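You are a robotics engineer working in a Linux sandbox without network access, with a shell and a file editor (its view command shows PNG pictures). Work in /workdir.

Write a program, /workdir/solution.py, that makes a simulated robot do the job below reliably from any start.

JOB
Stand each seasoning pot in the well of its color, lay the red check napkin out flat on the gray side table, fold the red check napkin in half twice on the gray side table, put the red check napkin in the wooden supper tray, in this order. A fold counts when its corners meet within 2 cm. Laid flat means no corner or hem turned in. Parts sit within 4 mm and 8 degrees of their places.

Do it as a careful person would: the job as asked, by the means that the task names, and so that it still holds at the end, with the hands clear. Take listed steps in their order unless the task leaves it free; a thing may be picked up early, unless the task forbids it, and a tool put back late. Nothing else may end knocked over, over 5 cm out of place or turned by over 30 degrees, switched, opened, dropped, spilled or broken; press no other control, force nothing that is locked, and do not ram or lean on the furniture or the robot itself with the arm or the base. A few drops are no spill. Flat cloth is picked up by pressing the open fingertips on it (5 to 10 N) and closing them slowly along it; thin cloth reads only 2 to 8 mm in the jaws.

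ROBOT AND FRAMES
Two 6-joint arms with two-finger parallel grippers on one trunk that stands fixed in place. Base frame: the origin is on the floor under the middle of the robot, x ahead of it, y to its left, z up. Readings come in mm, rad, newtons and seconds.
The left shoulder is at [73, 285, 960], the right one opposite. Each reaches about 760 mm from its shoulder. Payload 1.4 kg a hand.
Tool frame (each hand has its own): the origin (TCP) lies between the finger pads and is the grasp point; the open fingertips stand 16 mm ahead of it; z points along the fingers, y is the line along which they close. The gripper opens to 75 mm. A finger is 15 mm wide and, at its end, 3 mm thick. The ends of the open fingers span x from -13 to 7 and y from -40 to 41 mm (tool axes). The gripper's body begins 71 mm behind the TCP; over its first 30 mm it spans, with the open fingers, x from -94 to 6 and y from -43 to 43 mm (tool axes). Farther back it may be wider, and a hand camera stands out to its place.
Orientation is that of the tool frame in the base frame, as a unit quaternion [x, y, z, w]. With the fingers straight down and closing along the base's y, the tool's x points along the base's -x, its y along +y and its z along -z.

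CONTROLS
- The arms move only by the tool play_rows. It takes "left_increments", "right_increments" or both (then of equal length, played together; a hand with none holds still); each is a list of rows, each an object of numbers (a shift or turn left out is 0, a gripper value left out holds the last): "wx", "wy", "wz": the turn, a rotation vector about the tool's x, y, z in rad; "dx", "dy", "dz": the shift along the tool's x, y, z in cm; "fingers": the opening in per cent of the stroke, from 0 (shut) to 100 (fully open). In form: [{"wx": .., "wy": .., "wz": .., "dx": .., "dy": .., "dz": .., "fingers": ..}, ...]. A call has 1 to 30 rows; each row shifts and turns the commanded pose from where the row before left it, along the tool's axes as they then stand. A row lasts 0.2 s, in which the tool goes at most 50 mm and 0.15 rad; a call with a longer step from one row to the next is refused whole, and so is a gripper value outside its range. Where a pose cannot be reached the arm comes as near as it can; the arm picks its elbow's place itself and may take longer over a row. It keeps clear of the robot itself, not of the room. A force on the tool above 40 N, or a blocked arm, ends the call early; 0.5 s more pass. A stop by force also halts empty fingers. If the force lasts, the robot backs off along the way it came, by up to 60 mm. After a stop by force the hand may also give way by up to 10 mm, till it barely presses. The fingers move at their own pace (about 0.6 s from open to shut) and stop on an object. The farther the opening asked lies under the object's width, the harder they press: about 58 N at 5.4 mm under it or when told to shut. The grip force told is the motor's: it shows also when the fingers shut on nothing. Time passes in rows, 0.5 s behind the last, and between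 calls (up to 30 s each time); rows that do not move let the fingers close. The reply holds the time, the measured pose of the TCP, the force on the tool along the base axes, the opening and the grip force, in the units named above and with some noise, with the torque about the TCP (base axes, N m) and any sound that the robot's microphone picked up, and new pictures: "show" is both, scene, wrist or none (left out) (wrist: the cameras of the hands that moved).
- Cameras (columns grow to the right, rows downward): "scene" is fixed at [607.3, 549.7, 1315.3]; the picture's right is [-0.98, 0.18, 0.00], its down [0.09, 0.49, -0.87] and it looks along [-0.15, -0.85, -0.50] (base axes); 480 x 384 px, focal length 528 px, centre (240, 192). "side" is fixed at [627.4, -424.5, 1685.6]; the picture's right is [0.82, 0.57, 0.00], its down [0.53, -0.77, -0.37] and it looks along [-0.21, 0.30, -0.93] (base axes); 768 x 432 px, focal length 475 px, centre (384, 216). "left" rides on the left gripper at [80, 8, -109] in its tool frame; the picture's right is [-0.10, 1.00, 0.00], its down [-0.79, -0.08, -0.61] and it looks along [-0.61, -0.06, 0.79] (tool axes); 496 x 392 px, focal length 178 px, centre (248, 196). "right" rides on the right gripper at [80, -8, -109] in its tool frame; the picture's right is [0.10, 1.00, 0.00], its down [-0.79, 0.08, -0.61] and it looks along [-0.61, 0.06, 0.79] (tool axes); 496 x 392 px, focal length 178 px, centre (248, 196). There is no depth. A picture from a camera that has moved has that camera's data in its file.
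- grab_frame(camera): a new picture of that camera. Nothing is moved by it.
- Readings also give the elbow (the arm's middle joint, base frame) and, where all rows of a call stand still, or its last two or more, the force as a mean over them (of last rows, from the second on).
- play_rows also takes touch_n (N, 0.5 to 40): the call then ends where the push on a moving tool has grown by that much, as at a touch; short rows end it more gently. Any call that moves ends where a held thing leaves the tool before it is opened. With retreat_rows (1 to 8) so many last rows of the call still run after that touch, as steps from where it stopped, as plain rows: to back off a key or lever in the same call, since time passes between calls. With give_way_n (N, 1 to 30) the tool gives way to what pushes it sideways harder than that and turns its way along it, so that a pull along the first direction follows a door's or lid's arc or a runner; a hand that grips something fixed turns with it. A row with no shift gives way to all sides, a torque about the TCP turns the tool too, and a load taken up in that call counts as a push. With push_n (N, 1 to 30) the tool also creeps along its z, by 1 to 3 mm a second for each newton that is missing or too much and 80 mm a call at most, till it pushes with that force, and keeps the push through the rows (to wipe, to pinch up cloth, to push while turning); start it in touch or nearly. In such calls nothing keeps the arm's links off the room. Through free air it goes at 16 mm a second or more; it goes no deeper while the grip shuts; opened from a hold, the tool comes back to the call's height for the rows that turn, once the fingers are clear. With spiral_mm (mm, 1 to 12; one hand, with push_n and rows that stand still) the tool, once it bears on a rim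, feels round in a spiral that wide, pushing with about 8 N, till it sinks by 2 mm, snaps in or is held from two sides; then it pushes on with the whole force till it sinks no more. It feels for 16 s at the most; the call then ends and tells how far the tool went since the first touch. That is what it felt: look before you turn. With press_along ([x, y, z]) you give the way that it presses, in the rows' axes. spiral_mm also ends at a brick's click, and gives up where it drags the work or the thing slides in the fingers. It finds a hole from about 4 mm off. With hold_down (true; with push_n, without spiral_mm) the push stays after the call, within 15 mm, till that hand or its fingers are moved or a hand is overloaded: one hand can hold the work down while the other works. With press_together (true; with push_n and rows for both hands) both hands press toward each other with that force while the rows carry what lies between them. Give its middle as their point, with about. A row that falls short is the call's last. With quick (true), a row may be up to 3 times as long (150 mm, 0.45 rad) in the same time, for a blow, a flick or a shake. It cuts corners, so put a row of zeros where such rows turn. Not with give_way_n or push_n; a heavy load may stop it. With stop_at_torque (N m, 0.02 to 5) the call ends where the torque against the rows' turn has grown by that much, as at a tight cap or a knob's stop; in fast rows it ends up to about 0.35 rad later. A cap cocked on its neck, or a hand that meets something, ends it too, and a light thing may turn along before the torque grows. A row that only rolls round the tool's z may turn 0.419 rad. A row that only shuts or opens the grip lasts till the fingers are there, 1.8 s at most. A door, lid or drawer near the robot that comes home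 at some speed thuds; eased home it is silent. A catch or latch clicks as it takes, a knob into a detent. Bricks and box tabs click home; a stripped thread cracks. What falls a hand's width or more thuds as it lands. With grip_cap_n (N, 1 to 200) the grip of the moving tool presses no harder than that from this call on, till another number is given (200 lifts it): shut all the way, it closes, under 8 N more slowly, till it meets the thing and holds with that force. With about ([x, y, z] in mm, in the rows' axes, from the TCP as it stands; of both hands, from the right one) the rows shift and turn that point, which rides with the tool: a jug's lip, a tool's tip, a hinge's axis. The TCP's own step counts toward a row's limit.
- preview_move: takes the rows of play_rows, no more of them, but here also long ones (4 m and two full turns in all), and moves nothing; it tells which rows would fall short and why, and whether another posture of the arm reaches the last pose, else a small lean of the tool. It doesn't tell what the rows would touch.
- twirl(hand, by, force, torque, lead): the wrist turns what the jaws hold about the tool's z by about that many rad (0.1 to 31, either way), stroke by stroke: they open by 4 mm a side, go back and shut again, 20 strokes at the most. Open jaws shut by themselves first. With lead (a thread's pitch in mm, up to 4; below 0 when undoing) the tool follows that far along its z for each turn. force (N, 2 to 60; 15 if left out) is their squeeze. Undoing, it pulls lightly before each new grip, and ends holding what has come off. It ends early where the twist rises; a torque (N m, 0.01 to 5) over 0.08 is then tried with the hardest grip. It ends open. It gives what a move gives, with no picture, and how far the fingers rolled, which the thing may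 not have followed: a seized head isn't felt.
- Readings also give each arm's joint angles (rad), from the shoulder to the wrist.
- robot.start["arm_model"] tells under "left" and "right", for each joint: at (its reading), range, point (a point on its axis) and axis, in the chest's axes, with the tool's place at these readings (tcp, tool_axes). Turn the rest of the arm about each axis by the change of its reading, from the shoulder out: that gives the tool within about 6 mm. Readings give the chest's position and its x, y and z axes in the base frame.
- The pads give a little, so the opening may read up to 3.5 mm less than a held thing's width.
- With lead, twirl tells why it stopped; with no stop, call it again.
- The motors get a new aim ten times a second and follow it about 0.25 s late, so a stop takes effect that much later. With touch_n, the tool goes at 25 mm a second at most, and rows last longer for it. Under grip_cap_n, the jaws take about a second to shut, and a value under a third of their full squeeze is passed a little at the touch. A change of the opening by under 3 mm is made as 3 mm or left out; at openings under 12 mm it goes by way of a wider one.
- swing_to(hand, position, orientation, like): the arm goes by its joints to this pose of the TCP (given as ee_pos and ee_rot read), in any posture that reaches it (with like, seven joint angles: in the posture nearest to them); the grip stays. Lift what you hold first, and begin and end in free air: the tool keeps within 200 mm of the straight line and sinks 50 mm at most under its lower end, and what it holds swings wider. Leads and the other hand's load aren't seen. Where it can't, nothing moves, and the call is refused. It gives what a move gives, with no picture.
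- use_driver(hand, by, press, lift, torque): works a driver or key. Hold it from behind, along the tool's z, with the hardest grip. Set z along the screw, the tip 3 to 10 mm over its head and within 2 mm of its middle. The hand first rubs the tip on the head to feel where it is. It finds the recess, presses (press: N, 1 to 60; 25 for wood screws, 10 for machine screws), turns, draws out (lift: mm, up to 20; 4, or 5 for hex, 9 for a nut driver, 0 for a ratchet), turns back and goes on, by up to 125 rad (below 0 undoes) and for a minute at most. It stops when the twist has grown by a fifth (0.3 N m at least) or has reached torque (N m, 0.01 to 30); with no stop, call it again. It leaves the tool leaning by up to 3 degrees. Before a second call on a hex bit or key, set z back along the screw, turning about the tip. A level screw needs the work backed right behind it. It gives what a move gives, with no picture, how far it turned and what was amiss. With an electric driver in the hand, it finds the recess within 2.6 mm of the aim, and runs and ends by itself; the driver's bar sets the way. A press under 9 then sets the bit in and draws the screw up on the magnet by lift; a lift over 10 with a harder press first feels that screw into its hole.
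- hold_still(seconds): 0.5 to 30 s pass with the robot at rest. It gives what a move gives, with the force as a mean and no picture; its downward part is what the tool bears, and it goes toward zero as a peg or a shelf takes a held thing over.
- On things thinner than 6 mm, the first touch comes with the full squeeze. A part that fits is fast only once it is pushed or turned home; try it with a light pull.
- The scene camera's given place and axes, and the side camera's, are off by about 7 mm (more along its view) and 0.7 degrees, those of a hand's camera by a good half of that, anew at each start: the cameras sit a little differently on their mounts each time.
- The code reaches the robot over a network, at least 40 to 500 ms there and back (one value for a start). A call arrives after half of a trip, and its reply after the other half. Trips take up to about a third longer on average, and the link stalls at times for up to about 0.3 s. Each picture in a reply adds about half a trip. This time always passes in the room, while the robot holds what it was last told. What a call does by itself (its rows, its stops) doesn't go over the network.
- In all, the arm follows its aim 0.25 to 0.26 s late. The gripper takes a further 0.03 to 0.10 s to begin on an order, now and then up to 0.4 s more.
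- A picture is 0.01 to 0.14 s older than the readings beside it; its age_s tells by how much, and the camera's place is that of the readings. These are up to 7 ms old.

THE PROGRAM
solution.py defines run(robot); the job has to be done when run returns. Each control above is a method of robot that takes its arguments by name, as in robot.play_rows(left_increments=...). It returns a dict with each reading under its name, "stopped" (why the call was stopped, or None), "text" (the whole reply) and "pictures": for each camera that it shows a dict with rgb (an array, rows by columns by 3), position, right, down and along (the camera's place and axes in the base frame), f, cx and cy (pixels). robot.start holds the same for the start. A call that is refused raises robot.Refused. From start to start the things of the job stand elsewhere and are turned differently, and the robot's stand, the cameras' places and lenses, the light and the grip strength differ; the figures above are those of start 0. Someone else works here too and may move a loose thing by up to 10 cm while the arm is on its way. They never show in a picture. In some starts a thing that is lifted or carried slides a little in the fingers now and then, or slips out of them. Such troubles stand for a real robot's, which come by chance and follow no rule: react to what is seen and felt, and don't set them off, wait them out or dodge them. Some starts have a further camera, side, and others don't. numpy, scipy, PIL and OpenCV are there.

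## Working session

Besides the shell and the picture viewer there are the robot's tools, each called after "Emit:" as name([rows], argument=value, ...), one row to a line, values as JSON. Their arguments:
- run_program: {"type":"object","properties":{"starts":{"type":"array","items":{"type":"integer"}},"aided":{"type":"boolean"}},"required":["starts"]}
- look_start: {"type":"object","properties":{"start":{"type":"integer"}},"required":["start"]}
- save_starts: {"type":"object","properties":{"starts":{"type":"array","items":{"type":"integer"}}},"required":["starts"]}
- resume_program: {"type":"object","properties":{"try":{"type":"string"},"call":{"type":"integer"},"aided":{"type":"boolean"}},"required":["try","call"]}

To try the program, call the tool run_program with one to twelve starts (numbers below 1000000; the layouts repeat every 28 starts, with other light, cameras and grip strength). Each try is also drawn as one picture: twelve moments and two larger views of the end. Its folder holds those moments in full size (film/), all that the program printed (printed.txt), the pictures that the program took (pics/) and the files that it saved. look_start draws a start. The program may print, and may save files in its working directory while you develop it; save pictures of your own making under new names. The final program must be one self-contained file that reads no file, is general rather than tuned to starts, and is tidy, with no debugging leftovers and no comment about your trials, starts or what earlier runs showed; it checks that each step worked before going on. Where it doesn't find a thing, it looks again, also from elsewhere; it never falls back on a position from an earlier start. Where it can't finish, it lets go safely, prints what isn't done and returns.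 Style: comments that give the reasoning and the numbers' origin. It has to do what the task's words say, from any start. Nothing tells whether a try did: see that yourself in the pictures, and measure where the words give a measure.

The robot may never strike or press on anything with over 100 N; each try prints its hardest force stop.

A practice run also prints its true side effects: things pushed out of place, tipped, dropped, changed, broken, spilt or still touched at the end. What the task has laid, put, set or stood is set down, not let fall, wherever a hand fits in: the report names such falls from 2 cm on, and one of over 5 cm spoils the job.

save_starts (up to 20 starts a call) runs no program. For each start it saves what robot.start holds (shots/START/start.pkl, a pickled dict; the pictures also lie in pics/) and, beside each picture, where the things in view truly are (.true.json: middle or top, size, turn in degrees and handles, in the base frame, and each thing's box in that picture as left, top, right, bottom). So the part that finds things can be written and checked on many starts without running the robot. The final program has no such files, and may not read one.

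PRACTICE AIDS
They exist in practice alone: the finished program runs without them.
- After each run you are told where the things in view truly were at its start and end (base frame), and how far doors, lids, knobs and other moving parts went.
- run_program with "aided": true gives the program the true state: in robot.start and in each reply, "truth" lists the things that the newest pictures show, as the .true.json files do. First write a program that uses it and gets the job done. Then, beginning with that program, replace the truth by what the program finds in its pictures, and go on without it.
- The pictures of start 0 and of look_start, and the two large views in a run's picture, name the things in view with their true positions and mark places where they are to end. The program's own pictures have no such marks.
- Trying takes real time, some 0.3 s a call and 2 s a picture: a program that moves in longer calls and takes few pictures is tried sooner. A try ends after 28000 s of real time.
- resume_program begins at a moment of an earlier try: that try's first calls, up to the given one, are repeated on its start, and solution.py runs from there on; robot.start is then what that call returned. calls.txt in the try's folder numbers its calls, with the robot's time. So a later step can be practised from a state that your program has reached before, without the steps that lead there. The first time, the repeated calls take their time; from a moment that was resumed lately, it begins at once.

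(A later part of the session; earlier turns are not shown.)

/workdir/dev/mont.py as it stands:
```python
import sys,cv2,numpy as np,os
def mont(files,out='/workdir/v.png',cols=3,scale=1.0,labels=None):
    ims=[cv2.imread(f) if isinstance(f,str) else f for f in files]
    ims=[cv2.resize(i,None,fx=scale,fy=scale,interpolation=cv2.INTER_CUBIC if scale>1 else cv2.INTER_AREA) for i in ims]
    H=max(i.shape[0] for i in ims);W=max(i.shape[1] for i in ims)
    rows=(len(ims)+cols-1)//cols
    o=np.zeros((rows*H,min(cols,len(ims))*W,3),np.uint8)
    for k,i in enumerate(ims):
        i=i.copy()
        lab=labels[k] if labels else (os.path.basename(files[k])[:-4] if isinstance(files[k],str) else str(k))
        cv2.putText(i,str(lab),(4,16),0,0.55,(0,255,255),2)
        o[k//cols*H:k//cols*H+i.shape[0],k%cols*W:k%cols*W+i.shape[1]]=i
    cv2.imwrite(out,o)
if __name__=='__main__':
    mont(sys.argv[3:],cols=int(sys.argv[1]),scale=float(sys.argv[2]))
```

```bash
cd /workdir && cat dev/cloth1.py; cat dev/e10.py dev/e12.py; cat dev/lib.py
```

```text
# ---- cloth experiments
TIP = np.array([6.0, 0, 16])
def tip(rig, h):
    p, R = rig.tool(h); return p + R @ TIP
def wrap(a): return (a + 180) % 360 - 180
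def dirn(a): return np.array([np.cos(np.radians(a)), np.sin(np.radians(a)), 0])
def bearing(d): return np.degrees(np.arctan2(d[1], d[0]))
def radial(h, p): return bearing(np.asarray(p, float)[:2] - arm_base(h)[:2])
def pose_at(point, heading, lean):
    R = aim(heading, lean); return np.asarray(point, float) - R @ TIP, R
def tip_pose(rig, h, point, heading, lean=10):
    for more in range(0, 90, 2):
        hd = heading + np.clip(wrap(radial(h, point) - heading), -more, more)
        pose = pose_at(point, hd, min(lean + more, 80))
        if rig.slack(h, pose) > 0.08: return pose
    raise Trouble(f'no reach {h} {point} {heading}')
def pinch_plan(rig, h, point, axis, tol=90, lean=15):
    best = None
    for hd in range(-120, 121, 10):
        d = abs(wrap(2 * (hd - axis))) / 2
        if d > tol: continue
        for l in range(0, 48, 4):
            p, R = pose_at(point, hd, l)
            c = d + 0.5 * abs(l - lean) + 0.15 * abs(wrap(hd - radial(h, point)))
            if (best is None or c < best[0]) and min(rig.slack(h, (p, R)), rig.slack(h, (p + UP * 60, R))) > 0.08 and rig.clearance(h, (p, R), 50) > 8:
                best = c, hd, l
    if best is None: raise Trouble('no pinch pose')
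    return best[1:]
def pinch3(rig, h, point, hd, l, opening=45, force=6, look=False, n=3, lift=20):
    point = at(point, 743); p, R = pose_at(point, hd, l)
    rig.travel(h, tip_pose(rig, h, at(point - R[:, 2] * 40, 850), hd, l), opening=opening)
    rig.go({h: [(p + UP * 60, R)]})
    rig.go({h: [(p + UP * 6, R)]}, step=15)
    a = tip(rig, h)
    rig.press(h, [{}] * 5 + [{'fingers': f} for f in np.linspace(opening / .75, 0, n + 1)[1:]], force)
    b = tip(rig, h)
    if look: rig.look(h)
    if lift: rig.go({h: [(rig.goal(h)[0] + UP * lift, R)]}, step=10)
    LOG('   pinch', h, point[:2], 'hd', round(hd), 'lean', l, 'near', a - point, 'shut', b - point, 'w', rig.opening(h), 't', rig.reading['t'])
    return rig.opening(h)
def W(rig, x, y, z): return place(rig.room, [x, y, z])
def carry(rig, ways, heads, lean=20, **kw):
    """ways: hand -> list of tip points in room frame"""
    paths = {h: [tip_pose(rig, h, W(rig, *p), heads[h], lean) for p in w] for h, w in ways.items()}
    c = min(rig.clearance(h, p, 5) for h in paths for p in paths[h])
    if c < 0: raise Trouble(f'clearance {c}')
    rig.go(paths, **kw)
def both(rig, pts, heads=(-35, 35), lean=20, **kw):
    carry(rig, {h: [(x, y + SIDE[h] * g / 2, z) for x, y, z, g in pts] for h in SIDE}, dict(zip(SIDE, heads)), lean, **kw)
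def gap(rig): return np.linalg.norm(tip(rig, 'left') - tip(rig, 'right'))
def stretch(rig, x, y, z, g, heads=(-35, 35), gmax=390):
    while g < gmax:
        g += 12; both(rig, [(x, y, z, g)], heads, step=10)
        LOG('    g', round(g), round(gap(rig), 1), rig.reading['left_ft_force'], rig.reading['right_ft_force'], rig.opening('left'), rig.opening('right'))
        if g - gap(rig) > 14: break
    return gap(rig)
def NAP(rig, tag=''):
    t = {t['name']: t for t in LAST_TRUTH[0] or [] if 'centre' in t}.get('red check napkin')
    if t is None: LOG('   NAP', tag, None); return
    c = np.array(t['own_corners'], float); rig.corners = c
    LOG('NAP', tag, 'view', _n[0], (c - at(rig.room, 0)).round().astype(int).tolist(), t.get('lies_open'), t.get('top_z'), 't', rig.reading['t'], 'real', round(time.time() - T0))
    return c
def overview(rig, tag='', xy=(-80, 320), z=980):
    rig.look_from('right', rig.vantage('right', W(rig, *xy, 740), z, 15, 0)); return NAP(rig, tag)
def red_mask(view, box, res=2., z=742):
    X, Y = np.meshgrid(np.arange(box[0], box[1], res), np.arange(box[2], box[3], res), indexing='ij')
    uv = view.project(np.stack([X, Y, 0 * X + z], -1)); u, v = chroma(sample(view.image, uv))
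    m = ((u > .22) & (v < .25) & (sample(view.free, uv) > .9)).astype(np.uint8)
    m = cv2.morphologyEx(m, cv2.MORPH_CLOSE, cv2.getStructuringElement(cv2.MORPH_ELLIPSE, (11, 11)))
    return np.stack([X, Y], -1)[m > 0]
def bisector(view, c):
    P = red_mask(view, (c[0] - 45, c[0] + 45, c[1] - 45, c[1] + 45), z=745) - c[:2]
    return bearing(P[np.linalg.norm(P, axis=1) < 40].mean(0))
def let_go(rig, hands, opening=30, away=(0, 0, 90)):
    rig.grip({h: opening for h in hands})
    rig.go({h: [tip_pose(rig, h, tip(rig, h) + away, *ANGLES(rig.tool(h)[1]))] for h in hands}, step=20)
def options(rig, h, point, axis, tol=90, lean=15, opening=45):
    out = []
    for hd in wrap(axis + np.arange(0, 360, 15)):
        d = abs(wrap(2 * (hd - axis))) / 2
        if d > tol or abs(hd) > 135: continue
        for l in range(0, 49, 6):
            p, R = pose_at(at(point, 743), hd, l)
            if min(rig.slack(h, (p, R)), rig.slack(h, (p + UP * 50, R))) > 0.08 and rig.clearance(h, (p, R), opening) > 3:
                out.append((d + 0.5 * abs(l - lean) + 0.15 * abs(wrap(hd - radial(h, point))), hd, l, arm_balls(h, (p, R))))
    return out
def plan_pair(rig, a, b, tol=90):
    """a, b: (point, axis). Returns cost, {hand: (point, hd, l)}"""
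    best = None
    for l, r in ((a, b), (b, a)):
        L, R = options(rig, 'left', *l, tol), options(rig, 'right', *r, tol)
        if not L or not R: continue
        g = gap_between(np.array([o[3] for o in L])[:, None], np.array([o[3] for o in R])[None])
        c = np.array([o[0] for o in L])[:, None] + [o[0] for o in R] + np.maximum(20 - g, 0) + 1e4 * (g < -5) + 0.5 * abs(wrap(bearing(l[0] - r[0]) - 90))
        i, j = np.unravel_index(c.argmin(), c.shape)
        if c[i, j] < 1e4 and (best is None or c[i, j] < best[0]): best = c[i, j], {'left': (l[0], *L[i][1:3]), 'right': (r[0], *R[j][1:3])}
    return best
def survey(rig, tag=''):
    rig.park('left'); rig.grip({'right': 75})
    views = [rig.look_from('right', rig.vantage('right', W(rig, x, y, 740), z, hd, 0)) for x, y, z, hd in ((-120, 330, 990, 15), (30, 330, 960, 20))]
    NAP(rig, tag); rig.park('right')
    lo, hi = W(rig, -260, 116, 0), W(rig, 160, 508, 0)
    maps = [Map(v, lo, hi, 745, 2.) for v in views]
    ms = []
    for m in maps:
        u, v = m.features[..., 1], m.features[..., 2]
        k = ((u > .22) & (v < .25) & (m.seen > 0)).astype(np.uint8)
        ms.append(cv2.morphologyEx(k, cv2.MORPH_CLOSE, cv2.getStructuringElement(cv2.MORPH_ELLIPSE, (13, 13))))
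    seen = [cv2.erode(m.seen, np.ones((5, 5))) > 0 for m in maps]
    k = (np.any(ms, 0) & np.all([(a > 0) | ~s for a, s in zip(ms, seen)], 0)).astype(np.uint8)
    k = cv2.morphologyEx(k, cv2.MORPH_OPEN, np.ones((3, 3)))
    _, lab, st, _ = cv2.connectedComponentsWithStats(k)
    return maps[0].xy[lab == 1 + st[1:, 4].argmax()]
def spot(P, c, inset=22):
    c = P[np.linalg.norm(P - c[:2], axis=1).argmin()]
    a = bearing((P - c)[np.linalg.norm(P - c, axis=1) < 40].mean(0))
    return at(c, 743) + dirn(a) * inset, a
def extreme(P, d): return P[(P @ dirn(d)[:2]).argmax()]
def lift_both(rig, x, y, z, heads=(-25, 25)):
    a = {h: tip(rig, h) for h in SIDE}; g = max(np.linalg.norm(a['left'] - a['right']), 160)
    A = {h: ANGLES(rig.goal(h)[1]) for h in SIDE}; m0 = (a['left'] + a['right']) / 2; b0 = bearing(a['left'] - a['right']); g0 = gap(rig)
    paths = {h: [] for h in SIDE}
    for t in np.linspace(0, 1, 9)[1:]:
        s = ramp(t, .25, 1)
        m = at(m0 + s * (W(rig, x, y, z) - m0), m0[2] + t * (z - m0[2]))
        for h, hd in zip(SIDE, heads):
            paths[h].append(tip_pose(rig, h, m + SIDE[h] * dirn(b0 + s * wrap(90 - b0)) * (g0 + s * (g - g0)) / 2, A[h][0] + s * (hd - A[h][0]), A[h][1] + s * (25 - A[h][1])))
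    LOG('   lift gaps', [round(gap_between(arm_balls('left', l), arm_balls('right', r))) for l, r in zip(*paths.values())], min(rig.clearance(h, p, 5) for h in SIDE for p in paths[h]).round())
    rig.go(paths, step=25); return g
def stretch(rig, x, y, z, g, heads=(-25, 25), gmax=330):
    log = []
    while g < gmax:
        g += 12; both(rig, [(x, y, z, g)], heads, 25, step=12)
        log.append((round(g), round(g - gap(rig)), round(rig.reading['right_ft_force'][1] - rig.reading['left_ft_force'][1])))
        if g - gap(rig) > 7: break
    LOG('   stretch', log[-5:], rig.opening('left'), rig.opening('right'))
    return gap(rig)
def spread(rig, a, b, tag):
    plan = plan_pair(rig, a, b)
    if plan is None: LOG('no plan', a, b); return False
    for h in SIDE: pinch3(rig, h, *plan[1][h], opening=40, lift=8)
    y = 325; heads = (-25, 25)
    g = lift_both(rig, 60, y, 1040); g = stretch(rig, 60, y, 1040, g) - 4; rig.look('scene'); NAP(rig, 'taut')
    xe = max(-235, 300 - rig.room[0])
    both(rig, [(90, y, 1020, g), (40, y, 990, g), (-10, y, 955, g), (-90, y, 885, g), (xe + 50, y, 790, g), (xe, y, 756, g)], heads, 10, step=15)
    let_go(rig, SIDE); return {h: tip(rig, h) for h in SIDE}
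def pinch4(rig, h, point, hd, l, opening=36, force=6, n=3, lift=8, look=False, k=0.8):
    point = at(point, 743); out = dirn(radial(h, point)); al = np.radians(k * l * np.cos(np.radians(hd - radial(h, point))))
    along = -UP * np.cos(al) - out * np.sin(al)
    p, R = pose_at(point - along * 5 / np.cos(al), hd, l)
    rig.travel(h, tip_pose(rig, h, at(point - R[:, 2] * 40, 840), hd, l), opening=opening)
    rig.go({h: [(p + UP * 40, R)]})
    rig.go({h: [(p, R)]}, step=12); rig.settle(h, (p, R), 1.5)
    a = tip(rig, h); o = dict(push_n=force * np.cos(al), press_along=(along @ R).tolist())
    if look: rig.look(h)
    rig.play({h: [{}] * 5}, **o); m = tip(rig, h); F = rig.reading[h + '_ft_force']
    if look: rig.look(h)
    rig.play({h: [{'fingers': f} for f in np.linspace(opening / .75, 0, n + 1)[1:]]}, **o)
    b = tip(rig, h)
    if lift: rig.move({h: [tip_pose(rig, h, b + UP * lift, hd, l)]}, step=10)
    if look: rig.look(h)
    LOG('   pinch', h, point[:2], 'hd', round(hd), 'lean', l, 'near', a - point, 'pressed', m - point, F, 'shut', b - point, 'w', rig.opening(h), 't', rig.reading['t'])
    return rig.opening(h)
def corner_spot(c, i, j, hem=13, side=24):
    """corner i, with the hem to corner j between the hands"""
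    k = (2 * i - j) % 4; u = unit(at(c[j] - c[i], 0)); v = np.cross(UP, u); v *= np.sign(v @ (c[k] - c[i]))
    return c[i] + [3, 0, 0] + side * u + hem * v, bearing(v)
def arc(rig, ends, poses, height, low=746, **kw):
    """ends: hand -> target xy; poses: hand -> (hd, lean) at the end"""
    paths = {}
    for h in ends:
        a, b = tip(rig, h), at(ends[h], low); A = np.array(ANGLES(rig.goal(h)[1]))
        paths[h] = [tip_pose(rig, h, a + s * (b - a) + UP * z * height, *(A + s * (np.array(poses[h]) - A)))
                    for s, z in ((.1, .35), (.3, .8), (.5, 1), (.7, .85), (.9, .45), (1, .12))]
    rig.go(paths, step=15)
    for n in ['scene'] + list(ends): rig.look(n)
    rig.go({h: [tip_pose(rig, h, at(ends[h], low), *poses[h])] for h in ends}, step=8)
def shifted(rig, hands, steps, tilt_axis=None, **kw):
    """steps: (offset from the start, z, tilt deg)"""
    paths = {}
    for h in hands:
        a, (hd, l) = rig.anchor[h]
        paths[h] = []
        for d, z, t in steps:
            p, R = tip_pose(rig, h, at(a + d, z), hd, l)
            if t: R = rot(np.radians(t) * tilt_axis) @ R; p = at(a + d, z) - R @ TIP
            paths[h].append((p, R))
    LOG('   path', [(round(min(rig.clearance(h, p, 5) for p in paths[h])), round(min(rig.slack(h, p) for p in paths[h]), 2)) for h in hands])
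    rig.go(paths, **kw)
def ridge_fold(rig, hands, d, back, hang=178, tilt=30):
    rig.anchor = {h: (tip(rig, h), ANGLES(rig.goal(h)[1])) for h in hands}; ax = np.cross(UP, d)
    shifted(rig, hands, [(0 * d, 830, 0), (-back * d, 740 + hang, 0)], step=15); rig.look('scene'); NAP(rig, 'hang'); rig.look('right')
    shifted(rig, hands, [((s - back) * d, 740 + z, t) for s, z, t in ((20, 155, 0), (55, 130, tilt * .2), (110, 85, tilt * .6), (160, 35, tilt), (178, 12, tilt))], ax, step=12)
    rig.look('scene'); NAP(rig, 'low'); rig.look('right')
    rig.grip({h: 24 for h in hands})
    rig.go({h: [(rig.goal(h)[0] - rig.goal(h)[1][:, 2] * 40, rig.goal(h)[1]), tip_pose(rig, h, at(tip(rig, h), 850), *rig.anchor[h][1])] for h in hands}, step=15)
def best(rig, h, point, axis, tol=1, lean=10): return min(options(rig, h, point, axis, tol, lean), key=lambda o: o[0])[1:3]
def run(robot):
    rig = dev_rig(robot)
    rig.look('scene'); c = NAP(rig, 'start')
    plan = plan_pair(rig, corner_spot(c, 0, 1), corner_spot(c, 1, 0), 25)
    for h in SIDE: pinch4(rig, h, *plan[1][h], look=True); NAP(rig, h)
    y = 313; heads = (-15, 15)
    g = lift_both(rig, -200, y, 1050, heads); g = stretch(rig, -200, y, 1050, g, heads) - 4; rig.look('scene'); NAP(rig, 'taut')
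    both(rig, [(-265, y, 1040, g), (-215, y, 1005, g), (-160, y, 965, g), (-80, y, 890, g), (10, y, 790, g), (50, y, 760, g)], heads, 20, step=15)
    rig.look('scene'); NAP(rig, 'low'); rig.look('right'); rig.look('left')
    both(rig, [(52, y, 744, g)], heads, 20, step=8); LOG([tip(rig, h) for h in SIDE])
    rig.grip({h: 36 for h in SIDE}); rig.look('right'); rig.look('left')
    let_go(rig, SIDE, 36)
    survey(rig, 'free')
    print(open('log.txt').read())
def run(robot):
    rig = dev_rig(robot)
    rig.look('scene'); c = NAP(rig, 'start') + [3, 0, 0]
    c[0, 1] += 18; c[3, 1] += 5; c[3, 0] -= 15
    n, f = (c[2] + c[3]) / 2, (c[0] + c[1]) / 2; u = unit(at(f - n, 0)); a = bearing(u)
    pinch4(rig, 'right', f - 22 * u, *best(rig, 'right', f - 22 * u, a), look=True); pinch4(rig, 'left', n + 10 * u, *best(rig, 'left', n + 10 * u, a))
    ridge_fold(rig, list(SIDE), np.cross(UP, u), 45)
    survey(rig, 'fold1'); c = rig.corners + [3, 0, 0]
    n, f = (c[2] + c[3]) / 2, (c[0] + c[1]) / 2; u = unit(at(f - n, 0)); v = np.cross(UP, u); m = (n + f) / 2 + 73 * v
    pinch4(rig, 'right', m, *best(rig, 'right', m, bearing(v)), force=8, look=True)
    ridge_fold(rig, ['right'], -u, 70)
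    survey(rig, 'fold2')
    print(open('log.txt').read())
import glob,pickle,sys,json
sys.path.insert(0,'/workdir/dev')
for _f in sorted(glob.glob('/workdir/src/[0-8]*.py')): exec(compile(open(_f).read(),_f,'exec'))
np.set_printoptions(precision=2,suppress=True,linewidth=170)
from mont import mont
def truth_of(i):
    th={}
    for f in glob.glob(f'/workdir/shots/{i}/pics/*.true.json'):
        for t in json.load(open(f))['things']: th[t['name']+('_top' if 'top' in t else '')]=t
    return th
def load_view(f):
    d=pickle.load(open(f,'rb'));v=View(d['name'],d['picture'],d['reading']);v.camera=d['camera'];v.d=d;v.file=f
    if v.name in SIDE: v.tool=d['tool'];v.hide_hand(v.tool,v.opening)
    v.truth={t['name']:t for t in d['truth'] or [] if 'centre' in t}
    return v
def bgr(im): return np.clip(im[...,::-1],0,255).astype(np.uint8)
def ortho(v,x0,x1,y0,y1,res=1.,z=742):
    X,Y=np.meshgrid(np.arange(x1,x0,-res),np.arange(y1,y0,-res),indexing='ij')
    im=bgr(sample(v.image,v.project(np.stack([X,Y,0*X+z],-1)))*1.3).copy()
    for x in range(int(x0)//50*50+50,int(x1),50):
        for y in range(int(y0)//50*50+50,int(y1),50): cv2.circle(im,(int((y1-y)/res),int((x1-x)/res)),1,(255,255,0),-1)
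        cv2.putText(im,str(x),(0,int((x1-x)/res)),0,.35,(255,255,0))
    for y in range(int(y0)//50*50+50,int(y1),50): cv2.putText(im,str(y),(int((y1-y)/res)-10,im.shape[0]-3),0,.35,(255,255,0))
    n=v.truth.get('red check napkin')
    if n:
        for i,c in enumerate(n['own_corners']):
            c=v.on_plane(v.project(np.array(c,float)),z);cv2.putText(im,str(i),(int((y1-c[1])/res)+3,int((x1-c[0])/res)),0,.4,(0,255,0));cv2.circle(im,(int((y1-c[1])/res),int((x1-c[0])/res)),2,(0,255,0),-1)
    return im
class FakeRobot:
    def __init__(s, fixed):
        s.start={'pictures':{n:None for n in fixed},'t':1}
        for h in SIDE:
            p,R=np.array([215.,320*SIDE[h],1000]),aim(0,5)
            s.start.update({h+'_ee_pos':p,h+'_ee_rot':Rotation.from_matrix(R).as_quat(),h+'_joint angles':np.insert(inverse(h,p,R),2,0),h+'_gripper_width':75.})
def fake_rig(start,tray=None):
    state,cov,fixed=pickle.load(open(f'/workdir/cache/{start}.pkl','rb'))
    rig=Rig(FakeRobot(fixed));rig.cal.state,rig.cal.cov=state,cov
    if tray is not None: rig.cal.state[:3]=tray
    rig.room=rig.cal.tray.copy();rig.pots={c:well_top(rig,c) for c in COLOURS};return rig
def LOG(*a): pass
```

```bash
cd /workdir && cat src/30_calib.py src/50_potsight.py
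```

```text
# ---------------------------------------------------------- self-calibration
def place(frame, points):
    """Points of a frame on the table (x, y, turn) in the base frame."""
    return np.asarray(points, float) @ rot_z(frame[2]).T + [frame[0], frame[1], 0]


def gravity_moments(hand, q):
    """Rough moments (N m) of the arm's weight on shoulder, elbow and wrist, less their mid values."""
    p, R, joints = forward(hand, q)
    out = unit(np.r_[joints[0, :2] - arm_base(hand)[:2], 0])
    weights = np.array([joints[:2].mean(0), joints[1:3].mean(0), joints[2], p + R @ [-40, 0, -130]]) @ out
    newtons = np.array([12.0, 10, 4, 11])
    return np.array([newtons[k:] @ (weights[k:] - joints[j] @ out) for j, k in ((0, 0), (1, 1), (2, 3))]) / 1e3 - [9, 5, 0]


def tray_outline(eye):
    """Edges between wood and anything else as seen from `eye`, all in the tray's frame:
    points, tangents, and the direction away from the wood. The four rings come first."""
    a = np.linspace(0, 2 * np.pi, 28, endpoint=False)
    out = np.c_[np.cos(a), np.sin(a), 0 * a]
    parts = [(well + RING_RADIUS * out, np.cross(UP, out), -out) for well in WELLS]
    for axis in (0, 1):
        for sign in (-1, 1):
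            n, t = sign * np.eye(3)[axis], np.eye(3)[1 - axis]
            # A wall that faces the camera shows its foot against the table, any other its rim.
            z = TABLE_Z if eye @ n > TRAY_HALF[axis] else TRAY_RIM_Z
            s = np.linspace(-1, 1, 24)[:, None] * (TRAY_HALF[1 - axis] - 4)
            parts.append((n * TRAY_HALF[axis] + s * t + z * UP, np.tile(t, (24, 1)), np.tile(n, (24, 1))))
    return [np.vstack(x) for x in zip(*parts)]


def tray_template(step):
    """Grid points in the tray's frame, weighted +1 where wood should be and less than 0 around."""
    grid = np.mgrid[-176:177:step, -144:145:step].reshape(2, -1).T.astype(float)
    in_ring = np.linalg.norm(grid[:, None] - WELLS[:, :2], axis=2).min(1) < RING_RADIUS
    weight = np.where((abs(grid) < TRAY_HALF).all(1), np.where(in_ring, -0.3, 1), -1)
    return np.c_[grid, np.full(len(grid), 757.0)], weight


class Calibration:
    """An iterated Kalman filter for what the readings do not tell.

    The wrists are off by degrees, through fixed offsets of the joints and through sag, so the
    hands stray from their readings the more they leave their home posture. Every picture of
    the tray, whose shape is known, refines those errors, the cameras' mounts and the tray's
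    place together. Pictures of the fingertips tie each camera to its hand.
    """

    # Spreads before any picture. An arm has 6 joint offsets (rad), 3 sags (rad per N m), its
    # camera's turn (rad) and shift (mm) on the mount, and shifts of its base and tool (mm).
    ARM = ([0.008] * 3 + [0.05, 0.04, 0.05] + [0.001, 0.002, 0.005]
           + [0.007] * 3 + [4] * 3 + [3] * 3 + [2, 1, 3])
    FIXED = [0.012] * 3 + [8] * 3
    TRAY = [25, 25, 0.05]
    PLAY = np.radians([0.15, 0.15, 0.15, 0.25, 0.25, 0.25])   # of the joints, anew in each picture

    def __init__(self, tray, cameras):
        self.slots, spread = {}, list(self.TRAY)
        for name in cameras:
            part = self.ARM if name in SIDE else self.FIXED
            self.slots[name] = np.arange(len(spread), len(spread) + len(part))
            spread += part
        self.spread = np.array(spread)
        self.state = np.r_[tray, np.zeros(len(spread) - 3)]
        self.cov = np.eye(len(spread))   # in units of self.spread

    @property
    def tray(self):
        return self.state[:3]

    def joint_error(self, hand, q, state=None):
        x = (self.state if state is None else state)[self.slots[hand]]
        return x[:6] + np.r_[0, x[6:9] * gravity_moments(hand, q), 0, 0]

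    def shift(self, hand, R, state=None):
        """What is left of the TCP's error after the joints' share, which counts from home."""
        x = (self.state if state is None else state)[self.slots[hand]]
        strayed = forward(hand, HOME_JOINTS + x[:6])[0] - forward(hand, HOME_JOINTS)[0]
        return x[15:18] + R @ x[18:21] - strayed

    def true_tool(self, hand, q, read, state=None, play=0.0):
        p0, R0, _ = forward(hand, q)
        p1, R1, _ = forward(hand, q + self.joint_error(hand, q, state) + play)
        return read[0] + p1 - p0 + self.shift(hand, R1, state), R1 @ R0.T @ read[1]

    def read_joints(self, hand, pose):
        """The joint readings at which the hand truly has this pose, or None."""
        q = inverse(hand, pose[0] - self.shift(hand, pose[1]), pose[1])
        return None if q is None else q - self.joint_error(hand, q)

    def pose_view(self, view, state=None, play=0.0):
        state = self.state if state is None else state
        x = state[self.slots[view.name]]
        p, R, f, centre = view.told
        if view.name in SIDE:
            view.tool = tp, tR = self.true_tool(view.name, view.joints, view.read, state, play)
            rp, rR = view.read
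            view.camera = (tp + tR @ (rR.T @ (p - rp) + x[12:15]), tR @ rot(x[9:12]) @ rR.T @ R, f, centre)
        else:
            view.camera = (p + x[3:], rot(x[:3]) @ R, f, centre)

    def _solve(self, name, residual, noise, guess, robust=np.inf):
        """Gauss-Newton steps on state and joint play (both in units of their spreads, counted
        from the present state). Returns them, their covariance and the last residuals."""
        n = len(self.state)
        prior = np.eye(n + 6)
        prior[:n, :n] = np.linalg.inv(self.cov)
        active = np.r_[0:3, self.slots[name], n:n + 6 * (name in SIDE)]

        def evaluate(y):
            return residual(self.state + y[:n] * self.spread, y[n:] * self.PLAY)

        y = guess.copy()
        for _ in range(2):
            r = evaluate(y)
            J = np.zeros((len(r), n + 6))
            for i in active:
                J[:, i] = (evaluate(y + 1e-3 * np.eye(n + 6)[i]) - r) * 1e3
            w = 1 / (1 + (r / robust) ** 2) / noise ** 2
            info = J.T @ (J * w[:, None]) + prior
            y -= np.linalg.solve(info, J.T @ (w * r) + prior @ y)
        return y, np.linalg.inv(info)[:n, :n], evaluate(y)

    def _accept(self, y, cov):
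        self.state = self.state + y[:len(self.state)] * self.spread
        self.cov = cov

    def observe(self, name, residual, noise):
        """Take in a direct measurement; `residual` is a function of state and joint play."""
        self._accept(*self._solve(name, residual, noise, np.zeros(len(self.state) + 6))[:2])

    def loosen_tray(self, mm):
        """Allow for the tray having slid by about this much."""
        self.cov[:3, :3] += np.diag((np.array([mm, mm, mm / 300]) / self.spread[:3]) ** 2)

    def see_fingertips(self, views):
        """The fingers stay put in a hand's pictures while the background changes, so the brightest
        of several pictures shows their dark tips crisply."""
        view = views[-1]
        bright = np.max([v.image.mean(2) for v in views], axis=0)
        tips = np.array([[5.8, y, 15.5] for y in (-39.0, 39.0)])
        found = []
        for u, v in project(view.told, view.read[0] + tips @ view.read[1].T).astype(int):
            patch = cv2.resize(bright[v - 16:v + 24, u - 20:u + 20], None, fx=4, fy=4)
            dark = patch < (np.percentile(patch[-30:], 15) + np.median(patch[:30])) / 2
            _, labels, stats, _ = cv2.connectedComponentsWithStats(dark.astype(np.uint8))
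            rows, cols = np.nonzero(labels == 1 + stats[1:, 4].argmax())
            found.append([u - 20 + (cols[rows < rows.min() + 6].mean() + 0.5) / 4, v - 16 + rows.min() / 4])

        def residual(state, play):
            self.pose_view(view, state)
            return (view.project(view.tool[0] + tips @ view.tool[1].T) - found).ravel()

        if abs(residual(self.state, 0)).max() < 15:
            self.observe(view.name, residual, 0.5)

    def _coarse_turn(self, view):
        """The turn of the camera that lays the tray's shape best on the wood in the picture."""
        points, weight = tray_template(8)
        points = place(self.tray, points)
        wood = cv2.GaussianBlur(view.wood, (0, 0), 1.5) * view.free
        p, R, f, centre = view.camera
        turns = np.radians(np.mgrid[-9:9.1:1.5, -9:9.1:1.5, -6:6.1:3].reshape(3, -1).T)
        score = [sample(wood, project((p, R @ rot(t), f, centre), points)) @ weight - 1500 * t @ t for t in turns]
        return R @ rot(turns[np.argmax(score)])

    def see_tray(self, view, rough=False):
        """Fit the tray's outline and rings. On success the filter and view.camera are refined."""
        n = len(self.state)
        y, tray = np.zeros(n + 6), self.tray
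        self.pose_view(view)
        if rough:
            view.camera = (view.camera[0], self._coarse_turn(view)) + view.camera[2:]
        for reach in (10, 6, 3, 2) if rough else (5, 3, 2):
            eye = rot_z(-tray[2]) @ (view.camera[0] - at(tray, 0))
            points, tangents, outward = tray_outline(eye)
            turn = rot_z(tray[2]).T
            uv, normal = view.normals(place(tray, points), tangents @ turn, outward @ turn)
            edge, found = view.edges(view.wood, uv, normal, reach)
            # A search that is wider than a ring would catch the wrong side of it.
            ring_size = np.ptp(uv[:112].reshape(4, 28, 2), axis=1).min(1).repeat(28)
            found[:112] &= ring_size > 4 * reach
            # Wood is grainy and shaded towards its edges, which makes it look a little smaller.
            edge += np.repeat([0.15, 0.55, 0.45], [84, 28, 96])[:, None] * normal
            if found.sum() < 30:
                self.pose_view(view)
                return False

            def residual(state, play):
                self.pose_view(view, state, play)
                return ((view.project(place(state, points[found])) - edge[found]) * normal[found]).sum(1)

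            # Errors of neighbouring edge points go together, so each counts for little.
            y, cov, r = self._solve(view.name, residual, 0.75 * reach, y, 0.3 * reach if reach < 10 else 30)
            tray = self.tray + y[:3] * self.spread[:3]
        visible = sample(view.free, uv) > 0.99
        visible[:112] &= ring_size > 4 * reach
        surprise = y[:n] @ np.linalg.solve(self.cov, y[:n]) + y[n:] @ y[n:]
        view.stats = (int(found.sum()), int(visible.sum()), int((abs(r) < 1).sum()), round(float(np.median(abs(r))), 2), round(surprise))
        if (abs(r) < 1).sum() < 0.55 * visible.sum() or surprise > 60:
            self.pose_view(view)
            return False
        self._accept(y, cov)
        return True


def find_tray(views):
    """The tray's rough place (x, y, turn), from the wood that all pictures show on the table's level."""
    step = 8
    grid = np.stack(np.mgrid[0:1000:step, -1000:1000:step], -1)
    points = np.concatenate([grid, np.full(grid.shape[:2] + (1,), 757)], -1)
    # The fixed cameras know their places better than the hands do.
    wood = sum(sample(v.wood, v.project(points)) * (0.3 if v.name in SIDE else 1) for v in views)
    weight = tray_template(step)[1].reshape(45, 37).astype(np.float32)
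    best = (0, None)
    for turn in range(-20, 21, 4):
        kernel = cv2.warpAffine(np.pad(weight, 8), cv2.getRotationMatrix2D((26, 30), turn, 1), (53, 61))
        score = cv2.filter2D(wood.astype(np.float32), -1, kernel, borderType=cv2.BORDER_CONSTANT)
        i = np.unravel_index(score.argmax(), score.shape)
        if score[i] > best[0]:
            best = (score[i], np.r_[grid[i], np.radians(turn)])
    # A third of the tray's 1000 grid points must have shown wood.
    return best[1] if best[0] > 300 else None


# --------------------------------------------------------------- seeing pots
COLOURS = ("green", "red", "black", "white")   # of the wells, from the tray's right to its left
# A cap is a dome of this radius and rise, with seven holes in its top. Places of pots are
# those of the dome's base, CAP_HEIGHT above the foot.
CAP_RADIUS, CAP_RISE, CAP_HEIGHT, HOLE_RING = 15.5, 6.5, 50.5, 4.8


class Map:
    """A picture laid out on a level plane: brightness and chroma (as logs) on a grid in x and y."""

    def __init__(self, view, low, high, z, step):
        self.low, self.step, self.view, self.z = np.array(low[:2], float), step, view, z
        self.xy = np.stack(np.meshgrid(np.arange(low[0], high[0], step), np.arange(low[1], high[1], step),
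                                       indexing="ij"), -1)
        uv = view.project(np.concatenate([self.xy, np.full(self.xy.shape[:2] + (1,), z)], -1))
        self.rgb = sample(view.image, uv)
        self.seen = (sample(view.free, uv) > 0.99).astype(np.float32)
        gray = np.median(view.image[view.free > 0].mean(1))
        self.features = np.dstack([np.log(np.maximum(self.rgb.mean(2), 1) / gray), *chroma(self.rgb)])

    def read(self, layer, xy):
        return sample(layer, ((xy - self.low) / self.step + 0.5)[..., ::-1])

    def mean(self, layer, radius):
        n = 2 * int(radius / self.step) + 1
        disc = cv2.getStructuringElement(cv2.MORPH_ELLIPSE, (n, n)).astype(np.float32)
        return cv2.filter2D(layer, -1, disc / disc.sum())

    def lean(self, xy):
        """How far the line of sight to these points goes sideways for each mm that it rises."""
        return (self.view.camera[0][:2] - xy) / (self.view.camera[0][2] - self.z)

    def open_sides(self, xy, out):
        """Which directions from a cap at xy show the background; the others show the pot's body."""
        lean = self.lean(xy)
        return (lean @ out.T < 0.08 + 0.25 * np.linalg.norm(lean, axis=-1, keepdims=True)).astype(np.float32)

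    def dome(self, xy, out):
        """The points, counted from xy, where the outline of a cap there has these normals."""
        lean = self.lean(xy)[..., None, :] * CAP_RISE
        along = (lean * out).sum(-1, keepdims=True)
        return (CAP_RADIUS ** 2 * out + along * lean) / np.hypot(CAP_RADIUS, along)


def circle(count):
    a = np.linspace(0, 2 * np.pi, count, endpoint=False)
    return np.c_[np.cos(a), np.sin(a)]


def stands_out(colour, inside, outside):
    """How far features differ from others in the way that a pot of this colour does."""
    d = inside - outside
    return np.hypot(d[..., 1], d[..., 2]) + {"white": 1.5, "black": -1.0}.get(colour, 0) * d[..., 0]


def pot_coloured(colour, features):
    """The caps measure u = -0.6 (green), 1.0 (red) and 0 (the others); the black one is 0.7
    darker than the table, the white one 0.6 brighter, but no brighter than that in the shade."""
    bright, u, v = np.moveaxis(features, -1, 0)
    if colour == "green":
        return ramp(u, -0.15, -0.3)
    if colour == "red":
        return ramp(u, 0.5, 0.7) * ramp(v, 0.4, 0.25)
    return ramp(abs(u), 0.16, 0.1) * (ramp(bright, -0.4, -0.2) if colour == "white" else ramp(bright, -0.15, -0.35))


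def cap_scores(plane, colour):
    """For each point of a map at cap height: how much it looks like the middle of such a cap
    (0 to 1), and whether that could be told."""
    # The napkin has checks in two of the colours, but none is as large as a cap.
    pure = ramp(plane.mean(pot_coloured(colour, plane.features), 14), 0.5, 0.75 if colour == "black" else 0.85)
    if colour == "black":
        # A shadow may be as dark, but it has neither holes nor a gleam.
        bright = cv2.GaussianBlur(plane.features[..., 0], (0, 0), 0.8 / plane.step)
        speckle = plane.mean((bright - cv2.GaussianBlur(bright, (0, 0), 3 / plane.step)) ** 2, 9)
        pure *= ramp(speckle, 0.02 ** 2, 0.055 ** 2)
    inside, around = plane.mean(plane.features, 11), plane.mean(plane.features, 3)
    out = circle(16)
    rim = plane.xy[:, :, None] + plane.dome(plane.xy, out) + 6 * out
    weight = plane.open_sides(plane.xy, out) * (plane.read(plane.mean(plane.seen, 3), rim) > 0.9)
    contrast = ramp(stands_out(colour, inside[:, :, None], plane.read(around, rim)), 0.1, 0.35)
    told = (plane.mean(plane.seen, 11) > 0.9) & (weight.sum(2) >= 5)
    return pure * ((contrast * weight).sum(2) / (weight.sum(2) + 1e-6)) ** 2 * told, told


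def fit_holes(view, colour, guess):
    """The middle of a black or white cap near `guess` by its seven holes, or None."""
    plane = Map(view, guess - 28, guess + 28, guess[2] + CAP_RISE, 0.5)

    def dots(layer):
        return cv2.GaussianBlur(layer, (0, 0), 1.0) - cv2.GaussianBlur(layer, (0, 0), 3.5)

    grid = np.stack(np.mgrid[-7.5:7.6:0.5, -7.5:7.6:0.5], -1)[:, :, None]
    picture = dots(plane.features[..., 0] * (1 if colour == "black" else -1))
    disc = (np.linalg.norm(grid[:, :, 0], axis=2) < 7.6).astype(np.float32)
    score = 0
    for turn in range(6):
        holes = np.vstack([[0, 0], HOLE_RING * circle(36)[turn::6]])
        pattern = dots(np.exp(-0.5 * ((grid - holes) ** 2).sum(3)).sum(2).astype(np.float32))
        score = np.maximum(score, np.nan_to_num(cv2.matchTemplate(picture, pattern, cv2.TM_CCOEFF_NORMED, mask=disc)))
    if score.max() < 0.68:   # holes correlate by 0.8 or more, grain and edges by 0.6 at most
        return None
    return at(plane.xy[15:-15, 15:-15][score > 0.9 * score.max()].mean(0), guess[2])


def fit_outline(view, colour, guess):
    """The middle of the cap near `guess` by the side of its outline that stands free, or None."""
    plane = Map(view, guess - 55, guess + 55, guess[2], 1.0)
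    score = cap_scores(plane, colour)[0] * (np.linalg.norm(plane.xy - guess[:2], axis=2) < 20)
    if score.max() < 0.45:
        return None
    centre = plane.xy[score > 0.9 * score.max()].mean(0)
    out, radii = circle(48), np.arange(-7, 7.1, 0.5)
    for _ in range(4):
        rim = plane.dome(centre, out)
        rays = centre + rim + radii[:, None, None] * out
        line = plane.read(cv2.GaussianBlur(plane.features, (0, 0), 0.8), rays.swapaxes(0, 1))
        step = stands_out(colour, line[:, :-4], line[:, 4:])
        step = np.maximum(step - 0.5 * step.max(1, keepdims=True), 0) * (step.max(1, keepdims=True) > 0.08)
        use = (plane.open_sides(centre, out) > 0) & (plane.read(plane.seen, rays[:-6]).min(0) > 0.9) & step.any(1)
        if use.sum() < 12:
            return None
        miss = (step @ radii[2:-2])[use] / step[use].sum(1)
        shift = np.zeros(2)
        for _ in range(5):
            w = 1 / (1 + (miss - out[use] @ shift) ** 2)
            shift = np.linalg.solve(out[use].T @ (out[use] * w[:, None]) + 0.1 * np.eye(2), out[use].T @ (w * miss))
        centre = centre + shift
    return at(centre, guess[2]) if w.mean() > 0.5 else None


def steepness(view, point):
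    return unit(view.camera[0] - point)[2]


def fit_cap(view, colour, guess):
    """Gray outlines get lost among shadows, but there the holes show well, unless seen very flatly."""
    by_holes = colour in ("black", "white") and steepness(view, guess) > 0.6
    return (fit_holes if by_holes else fit_outline)(view, colour, guess)


def find_pots(views, tray, colours):
    """Where pots stand on the table: the views have to show a cap at the same place,
    and a close fit in one of them has to bear it out."""
    corners = place(tray, [[-260, WALLS[1], 0], [WALLS[0], 495, 0]])
    planes = [Map(view, corners[0], corners[1], TABLE_Z + CAP_HEIGHT, 2.0) for view in views]
    xy = planes[0].xy
    on_table = (abs((xy - tray[:2]) @ rot_z(tray[2])[:2, :2]) > TRAY_HALF + 8).any(2)
    found = {}
    for colour in colours:
        scores, told = np.array([cap_scores(plane, colour) for plane in planes]).swapaxes(0, 1)
        near = np.array([cv2.dilate(s, np.ones((5, 5))) for s in scores]) * told
        score = (scores + near).sum(0) / (2 * told.sum(0) + 2) * on_table
        for _ in range(8):
            i = np.unravel_index(score.argmax(), score.shape)
            if score[i] < 0.3:
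                break
            guess = at(xy[i], planes[0].z)
            fits = [fit_cap(view, colour, guess) for view, sees in zip(views, told)
                    if sees[i] and steepness(view, guess) > 0.6]
            if any(fit is not None for fit in fits):
                found[colour] = np.median([fit for fit in fits if fit is not None], axis=0)
                break
            score[np.linalg.norm(xy - xy[i], axis=2) < 20] = 0
    return found
```

```bash
cd /workdir && cat src/55_pots.py; cat dev/pv.py dev/states.py dev/e9.py; ls cache
```

```text
# -------------------------------------------------------------- seating pots
POT_HAND = "right"   # the tray and all places where pots stand are within its reach
GRIP_DEPTH = 6.0     # of the TCP under the cap's dome: the fingertips stay above the tray's rim
CARRY_Z = 817.0      # of a carried pot's foot: over the other pots (802) and the heaped napkin


def well_top(rig, colour):
    """Where the cap of a seated pot is."""
    return place(rig.cal.tray, at(WELLS[COLOURS.index(colour)], TRAY_FLOOR_Z + CAP_HEIGHT))


def survey_pots(rig, colours, height):
    """Look over the whole free table for these pots."""
    spots = ((-200, -50, -15), (-190, 90, 0), (-180, 230, 15), (-150, 370, 35), (-30, 340, 30), (-40, 210, 15))
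    poses = [rig.vantage(POT_HAND, place(rig.room, [x, y, TABLE_Z + CAP_HEIGHT]), height, heading, 5)
             for x, y, heading in spots]
    rig.grip({POT_HAND: 75})
    views = [rig.look_from(POT_HAND, pose) for pose in poses[::-1] if pose]
    for colour in colours:
        rig.pots.pop(colour, None)
    rig.pots.update(find_pots(views, rig.cal.tray, colours))


def plan_pot(rig, colour):
    """How to hold a pot: a merit and the hand's orientations at the pot and at its well. Both have
    the same lean, so that the pot stays upright. Upright fingers are the most exact, but beside
    the wall only a hand that leans towards it has room. None if there is no room at all."""
    plans = []
    for lean in range(0, 49, 8):
        ends = []
        for top, opening, enough in ((rig.pots[colour], 52, 18), (well_top(rig, colour), 44, 9)):
            options = [(-99, 0)]
            for heading in range(-120, 121, 15):
                poses = [(top + (z - GRIP_DEPTH) * UP, aim(heading, lean)) for z in (0, 25, 77)]
                if min(rig.slack(POT_HAND, pose) for pose in poses[::2]) > 0.1:
                    gap = min(rig.clearance(POT_HAND, pose, opening, colour) for pose in poses)
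                    options.append((min(gap, enough) - abs(heading) / 90, heading))
            ends.append(max(options))
        if min(ends)[0] > 2:
            plans.append((ends[0][0] + ends[1][0] - lean / 16, aim(ends[0][1], lean), aim(ends[1][1], lean)))
    return max(plans, key=lambda plan: plan[0], default=None)


def holds_pot(rig):
    return 28 < rig.opening(POT_HAND) < 38   # a pot reads 33


def pick_pot(rig, colour, R):
    """Take the pot by its cap and lift it. Returns where its foot is in the tool frame, or None."""
    top = rig.pots[colour]
    rig.travel(POT_HAND, (top + (77 - GRIP_DEPTH) * UP, R), opening=52)
    # Look from close by: that is more exact, and the pot may have been moved meanwhile.
    fits = []
    for height in (71, 45):
        rig.go({POT_HAND: [(top + height * UP, R)]})
        fits.append(fit_cap(rig.look(POT_HAND), colour, top))
        top = top if fits[-1] is None else fits[-1]
    if all(fit is None for fit in fits):
        rig.rise([POT_HAND], 40)
        return None
    rig.pots[colour] = top
    rig.go({POT_HAND: [(top + 30 * UP, R)]})
    rig.settle(POT_HAND, (top + 30 * UP, R), 1.5)
    if not rig.move({POT_HAND: [(rig.goal(POT_HAND)[0] - (30 + GRIP_DEPTH) * UP, R)]}, step=12):
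        rig.grip({POT_HAND: 0}, grip_cap_n=35)
    if not holds_pot(rig):
        rig.grip({POT_HAND: 52})
        rig.rise([POT_HAND], 77, step=20)
        return None
    p, R = rig.tool(POT_HAND)
    foot = R.T @ (at(top, TABLE_Z) - p) * [1, 0, 1]   # the closing fingers have centred it
    del rig.pots[colour]
    rig.move({POT_HAND: [(rig.goal(POT_HAND)[0] + (CARRY_Z - TABLE_Z) * UP, R)]}, step=15)
    return foot


def look_at_tray(rig, hand):
    """Fit the tray in a new picture of this hand. It is light and may have slid, and leaving
    it some freedom also takes up what the hand strays in just this posture."""
    view = rig.look(hand)
    if holds_pot(rig):
        view.hide(view.tool[0] + np.array([[x, y, z] for x in (-22, 22) for y in (-22, 22) for z in (-50, 15)]))
    rig.cal.loosen_tray(3)
    if not rig.cal.see_tray(view):
        LOG('   tray not fitted', getattr(view, 'stats', None))
        rig.cal.loosen_tray(20)
        rig.cal.see_tray(view, rough=True)
    return view


def let_pot_go(rig):
    """Open just enough to clear the neighbours, and rise."""
    rig.grip({POT_HAND: 44})
    rig.rise([POT_HAND], 75, step=15)


def put_pot(rig, colour, R, foot, origin):
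    """Carry the held pot to its well and seat it. If it won't go in, stand it where it was."""
    def pose(z):
        return at(well_top(rig, colour), z) - R @ foot, R

    def foot_z():
        p, R = rig.tool(POT_HAND)
        return (p + R @ foot)[2]

    def sink(mm):
        rig.move({POT_HAND: [(rig.goal(POT_HAND)[0] - mm * UP, R)]}, step=5)
        LOG('   foot', round(foot_z(), 1), rig.reading['right_ft_force'])

    rig.travel(POT_HAND, pose(CARRY_Z), step=25)
    for feel_round in (False, True):
        look_at_tray(rig, POT_HAND)
        if not holds_pot(rig) or rig.move({POT_HAND: [pose(RING_Z + 7)]}, step=12):
            break
        rig.settle(POT_HAND, pose(RING_Z + 7))
        DEBUG_HOVER(rig, colour, pose(RING_Z + 7), foot)
        # The arm gives by about 1 mm for each newton, so a pot that meets the ring bears lightly.
        sink(15)
        if foot_z() < RING_Z - 2.5:
            sink(foot_z() - TRAY_FLOOR_Z)
        elif feel_round:
            rig.press(POT_HAND, [{}] * 6, 6, spiral_mm=7)
        if holds_pot(rig) and foot_z() < RING_Z - 7:   # the well is 17 deep
            let_pot_go(rig)
            return True
        rig.rise([POT_HAND], CARRY_Z - foot_z(), step=15)
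    if holds_pot(rig):
        rig.travel(POT_HAND, (origin[0] + (CARRY_Z - TABLE_Z) * UP, origin[1]), step=25)
        rig.move({POT_HAND: [(origin[0] + 20 * UP, origin[1])]}, step=12)
        rig.press(POT_HAND, [{}] * 12, 4)
        let_pot_go(rig)
    return False


def unseated_pots(rig):
    """The colours whose cap does not show over its well, seen from two sides if need be."""
    missing = list(COLOURS)
    for heading in (0, -25):
        pose = rig.vantage(POT_HAND, place(rig.cal.tray, [WELLS[0, 0], 0, 800]), 910, heading, 0)
        if missing and pose:
            rig.travel(POT_HAND, pose, opening=75)
            view = look_at_tray(rig, POT_HAND)
            fits = {colour: fit_cap(view, colour, well_top(rig, colour)) for colour in missing}
            LOG('check', {c: None if f is None else (f - well_top(rig, c))[:2].round(1).tolist() for c, f in fits.items()})
            missing = [colour for colour, fit in fits.items()
                       if fit is None or np.linalg.norm(fit - well_top(rig, colour)) > 5]
    return missing


def seat_pots(rig):
    todo, lost = list(COLOURS), True
    for attempt in range(12):
        if not todo:
            todo = unseated_pots(rig)
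            if not todo:
                return
            lost = True
        if lost:
            survey_pots(rig, todo, 930 - 20 * (attempt % 3))
            LOG('survey', {c: p[:2].round().tolist() for c, p in rig.pots.items() if c in todo})
        plans = [(plan_pot(rig, colour), colour) for colour in todo if colour in rig.pots]
        # The pot with most room goes first, which makes room for the others.
        plans = sorted((plan for plan in plans if plan[0]), key=lambda plan: -plan[0][0])
        lost = True
        if plans:
            (_, R_pot, R_well), colour = plans[0]
            LOG('plan', colour, [ANGLES(R) for R in (R_pot, R_well)])
            foot = pick_pot(rig, colour, R_pot)
            origin = (rig.goal(POT_HAND)[0] - (CARRY_Z - TABLE_Z) * UP, R_pot)
            if foot is not None and put_pot(rig, colour, R_well, foot, origin):
                todo.remove(colour)
                rig.pots[colour], lost = well_top(rig, colour), False
            LOG('done', colour, foot is not None, not lost, rig.reading['t'])
    raise Trouble("not seated: the " + ", ".join(todo) + " pot")
# usage: pv.py rundir idx,idx,... [cols] : views by number; hand views cropped round the fingers; o<n> = orthophoto of views n-1,n
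from lib import *
d='/workdir/runs/'+sys.argv[1];ims=[];lab=[]
def orth(vs,res=1.1,box=(-270,170,100,530)):
    t=vs[0].d['tray']
    X,Y=np.meshgrid(np.arange(t[0]+box[1],t[0]+box[0],-res),np.arange(t[1]+box[3],t[1]+box[2],-res),indexing='ij');Q=np.stack([X,Y,0*X+742],-1)
    w=np.array([(sample(v.free,v.project(Q))>.99)*(unit(v.camera[0]-Q)[...,2]+.01)/np.linalg.norm(v.camera[0]-Q,axis=2) for v in vs])
    I=np.array([sample(v.image,v.project(Q)) for v in vs]);im=np.take_along_axis(I,w.argmax(0)[None,...,None],0)[0]
    im=bgr(im*210/np.percentile(im[...,0],98)).copy();nn=vs[-1].truth.get('red check napkin')
    for i,c in enumerate(nn['own_corners'] if nn else []):
        u,v=int((t[1]+box[3]-c[1])/res),int((t[0]+box[1]-c[0]-3)/res);cv2.circle(im,(u,v),2,(0,255,0),-1);cv2.putText(im,str(i),(u+3,v),0,.4,(0,255,0))
    return im
def V(n): return load_view(glob.glob(f'{d}/views/{n:03d}_*.pkl')[0])
for a in sys.argv[2].split(','):
    if a[0]=='o': im=orth([V(int(a[1:])-1),V(int(a[1:]))])
    elif a[0]=='t': im=orth([V(int(a[1:]))],.8,(-160,160,-150,170))
    else:
        v=V(int(a));im=bgr(v.image*1.2)
        if v.name in SIDE: im=cv2.resize(im[0:260,100:400],None,fx=1.33,fy=1.33,interpolation=cv2.INTER_CUBIC)
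        else:
            u,w=v.project(np.r_[v.d['tray'][:2]+[-60,260],800]).astype(int);u,w=max(u-133,0),max(w-125,0);im=cv2.resize(im[w:w+250,u:u+266],None,fx=1.5,fy=1.5,interpolation=cv2.INTER_CUBIC)
    ims.append(im);lab.append(a)
mont(ims,cols=int(sys.argv[3]) if len(sys.argv)>3 else 4,labels=lab)
# usage: states.py run[,run] starts [scale] : orthophotos of all NAP-tagged hand views
from lib import *
import re,os
ims=[];lab=[];cols=0;rowsl=[]
pat=sys.argv[4] if len(sys.argv)>4 else '.'
for s in sys.argv[2].split(','):
    d=f'/workdir/runs/{sys.argv[1]}_start{s}';row=[]
    for l in open(d+'/log.txt'):
        m=re.match(r'NAP (\S+) view (\d+)',l)
        if not m or not re.search(pat,m.group(1)): continue
        f=glob.glob(f'{d}/views/{int(m.group(2)):03d}_*.pkl')[0]
        if 'scene' in f or 'side' in f: continue
        n=int(m.group(2));vs=[load_view(g) for k in (n-1,n) for g in glob.glob(f'{d}/views/{k:03d}_right.pkl')]
        t=vs[0].d['tray'];res=1/float(sys.argv[3])
        X,Y=np.meshgrid(np.arange(t[0]+170,t[0]-270,-res),np.arange(t[1]+530,t[1]+100,-res),indexing='ij');Q=np.stack([X,Y,0*X+742],-1)
        w=np.array([(sample(v.free,v.project(Q))>.99)*(unit(v.camera[0]-Q)[...,2]+.01)/np.linalg.norm(v.camera[0]-Q,axis=2) for v in vs])
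        I=np.array([sample(v.image,v.project(Q)) for v in vs]);im=np.take_along_axis(I,w.argmax(0)[None,...,None],0)[0]
        im=bgr(im*200/np.percentile(im[...,0],97)).copy()
        nn=vs[-1].truth.get('red check napkin')
        for i,c in enumerate(nn['own_corners'] if nn else []):
            u,v=int((t[1]+530-c[1])/res),int((t[0]+170-c[0]-3)/res);cv2.circle(im,(u,v),2,(0,255,0),-1);cv2.putText(im,str(i),(u+3,v),0,.4,(0,255,0))
        row.append((im,f'{s} {m.group(1)}'))
    rowsl.append(row)
cols=max(map(len,rowsl))
if len(rowsl)==1 or cols<3:
    flat=[x for r in rowsl for x in r];mont([x[0] for x in flat],cols=min(len(flat),int(1700/flat[0][0].shape[1])),labels=[x[1] for x in flat])
else:
    for r in rowsl: r+=[(np.zeros_like(rowsl[0][0][0]),'')]*(cols-len(r))
    mont([x[0] for r in rowsl for x in r],cols=cols,labels=[x[1] for r in rowsl for x in r])
def run(robot):
    rig = dev_rig(robot)
    if robot.start['t'] == 0:
        seat_pots(rig); rig.park('right'); rig.grip({'right': 75}, grip_cap_n=200)
        pickle.dump((rig.cal.state, rig.cal.cov, rig.fixed), open(f'/workdir/cache/{START}.pkl', 'wb'))
    LOG('CLOTH')
    P = survey(rig, 'heap')
    p, a = spot(P, extreme(P, -90))
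    o = min(options(rig, 'right', p, a), key=lambda o: o[0]); pinch3(rig, 'right', p, *o[1:3], opening=40)
    s = tip(rig, 'right') - at(rig.room, 0); x0 = max(-200, 320 - rig.room[0])
    carry(rig, {'right': [(s[0], s[1], 880), (-100, 380, 1060), (x0, 460, 1100)]}, {'right': 20}, 25, step=25); rig.look('scene'); NAP(rig, 'hang')
    carry(rig, {'right': [(x0 + t * (50 - x0), 460 - t * 290, 1100 - t * 340) for t in np.linspace(0, 1, 6)[1:]]}, {'right': 0}, 15, step=15)
    let_go(rig, ['right']); held = tip(rig, 'right')
    P = survey(rig, 'one'); a, b = spot(P, extreme(P, 130)), spot(P, held)
    for k in range(3):
        ends = spread(rig, a, b, k)
        if not ends: break
        P = survey(rig, f'two{k}')
        newer = 'left' if k == 0 or np.linalg.norm(a[0] - plan_pair(rig, a, b)[1]['left'][0]) < 1 else 'right'
        a, b = spot(P, extreme(P, 0)), spot(P, ends[newer] + [-15, 15 * SIDE[newer], 0])
0.pkl
1.pkl
10.pkl
12.pkl
14.pkl
15.pkl
16.pkl
17.pkl
2.pkl
20.pkl
24.pkl
25.pkl
27.pkl
3.pkl
30.pkl
33.pkl
37.pkl
40.pkl
44.pkl
5.pkl
53.pkl
6.pkl
7.pkl
9.pkl
```

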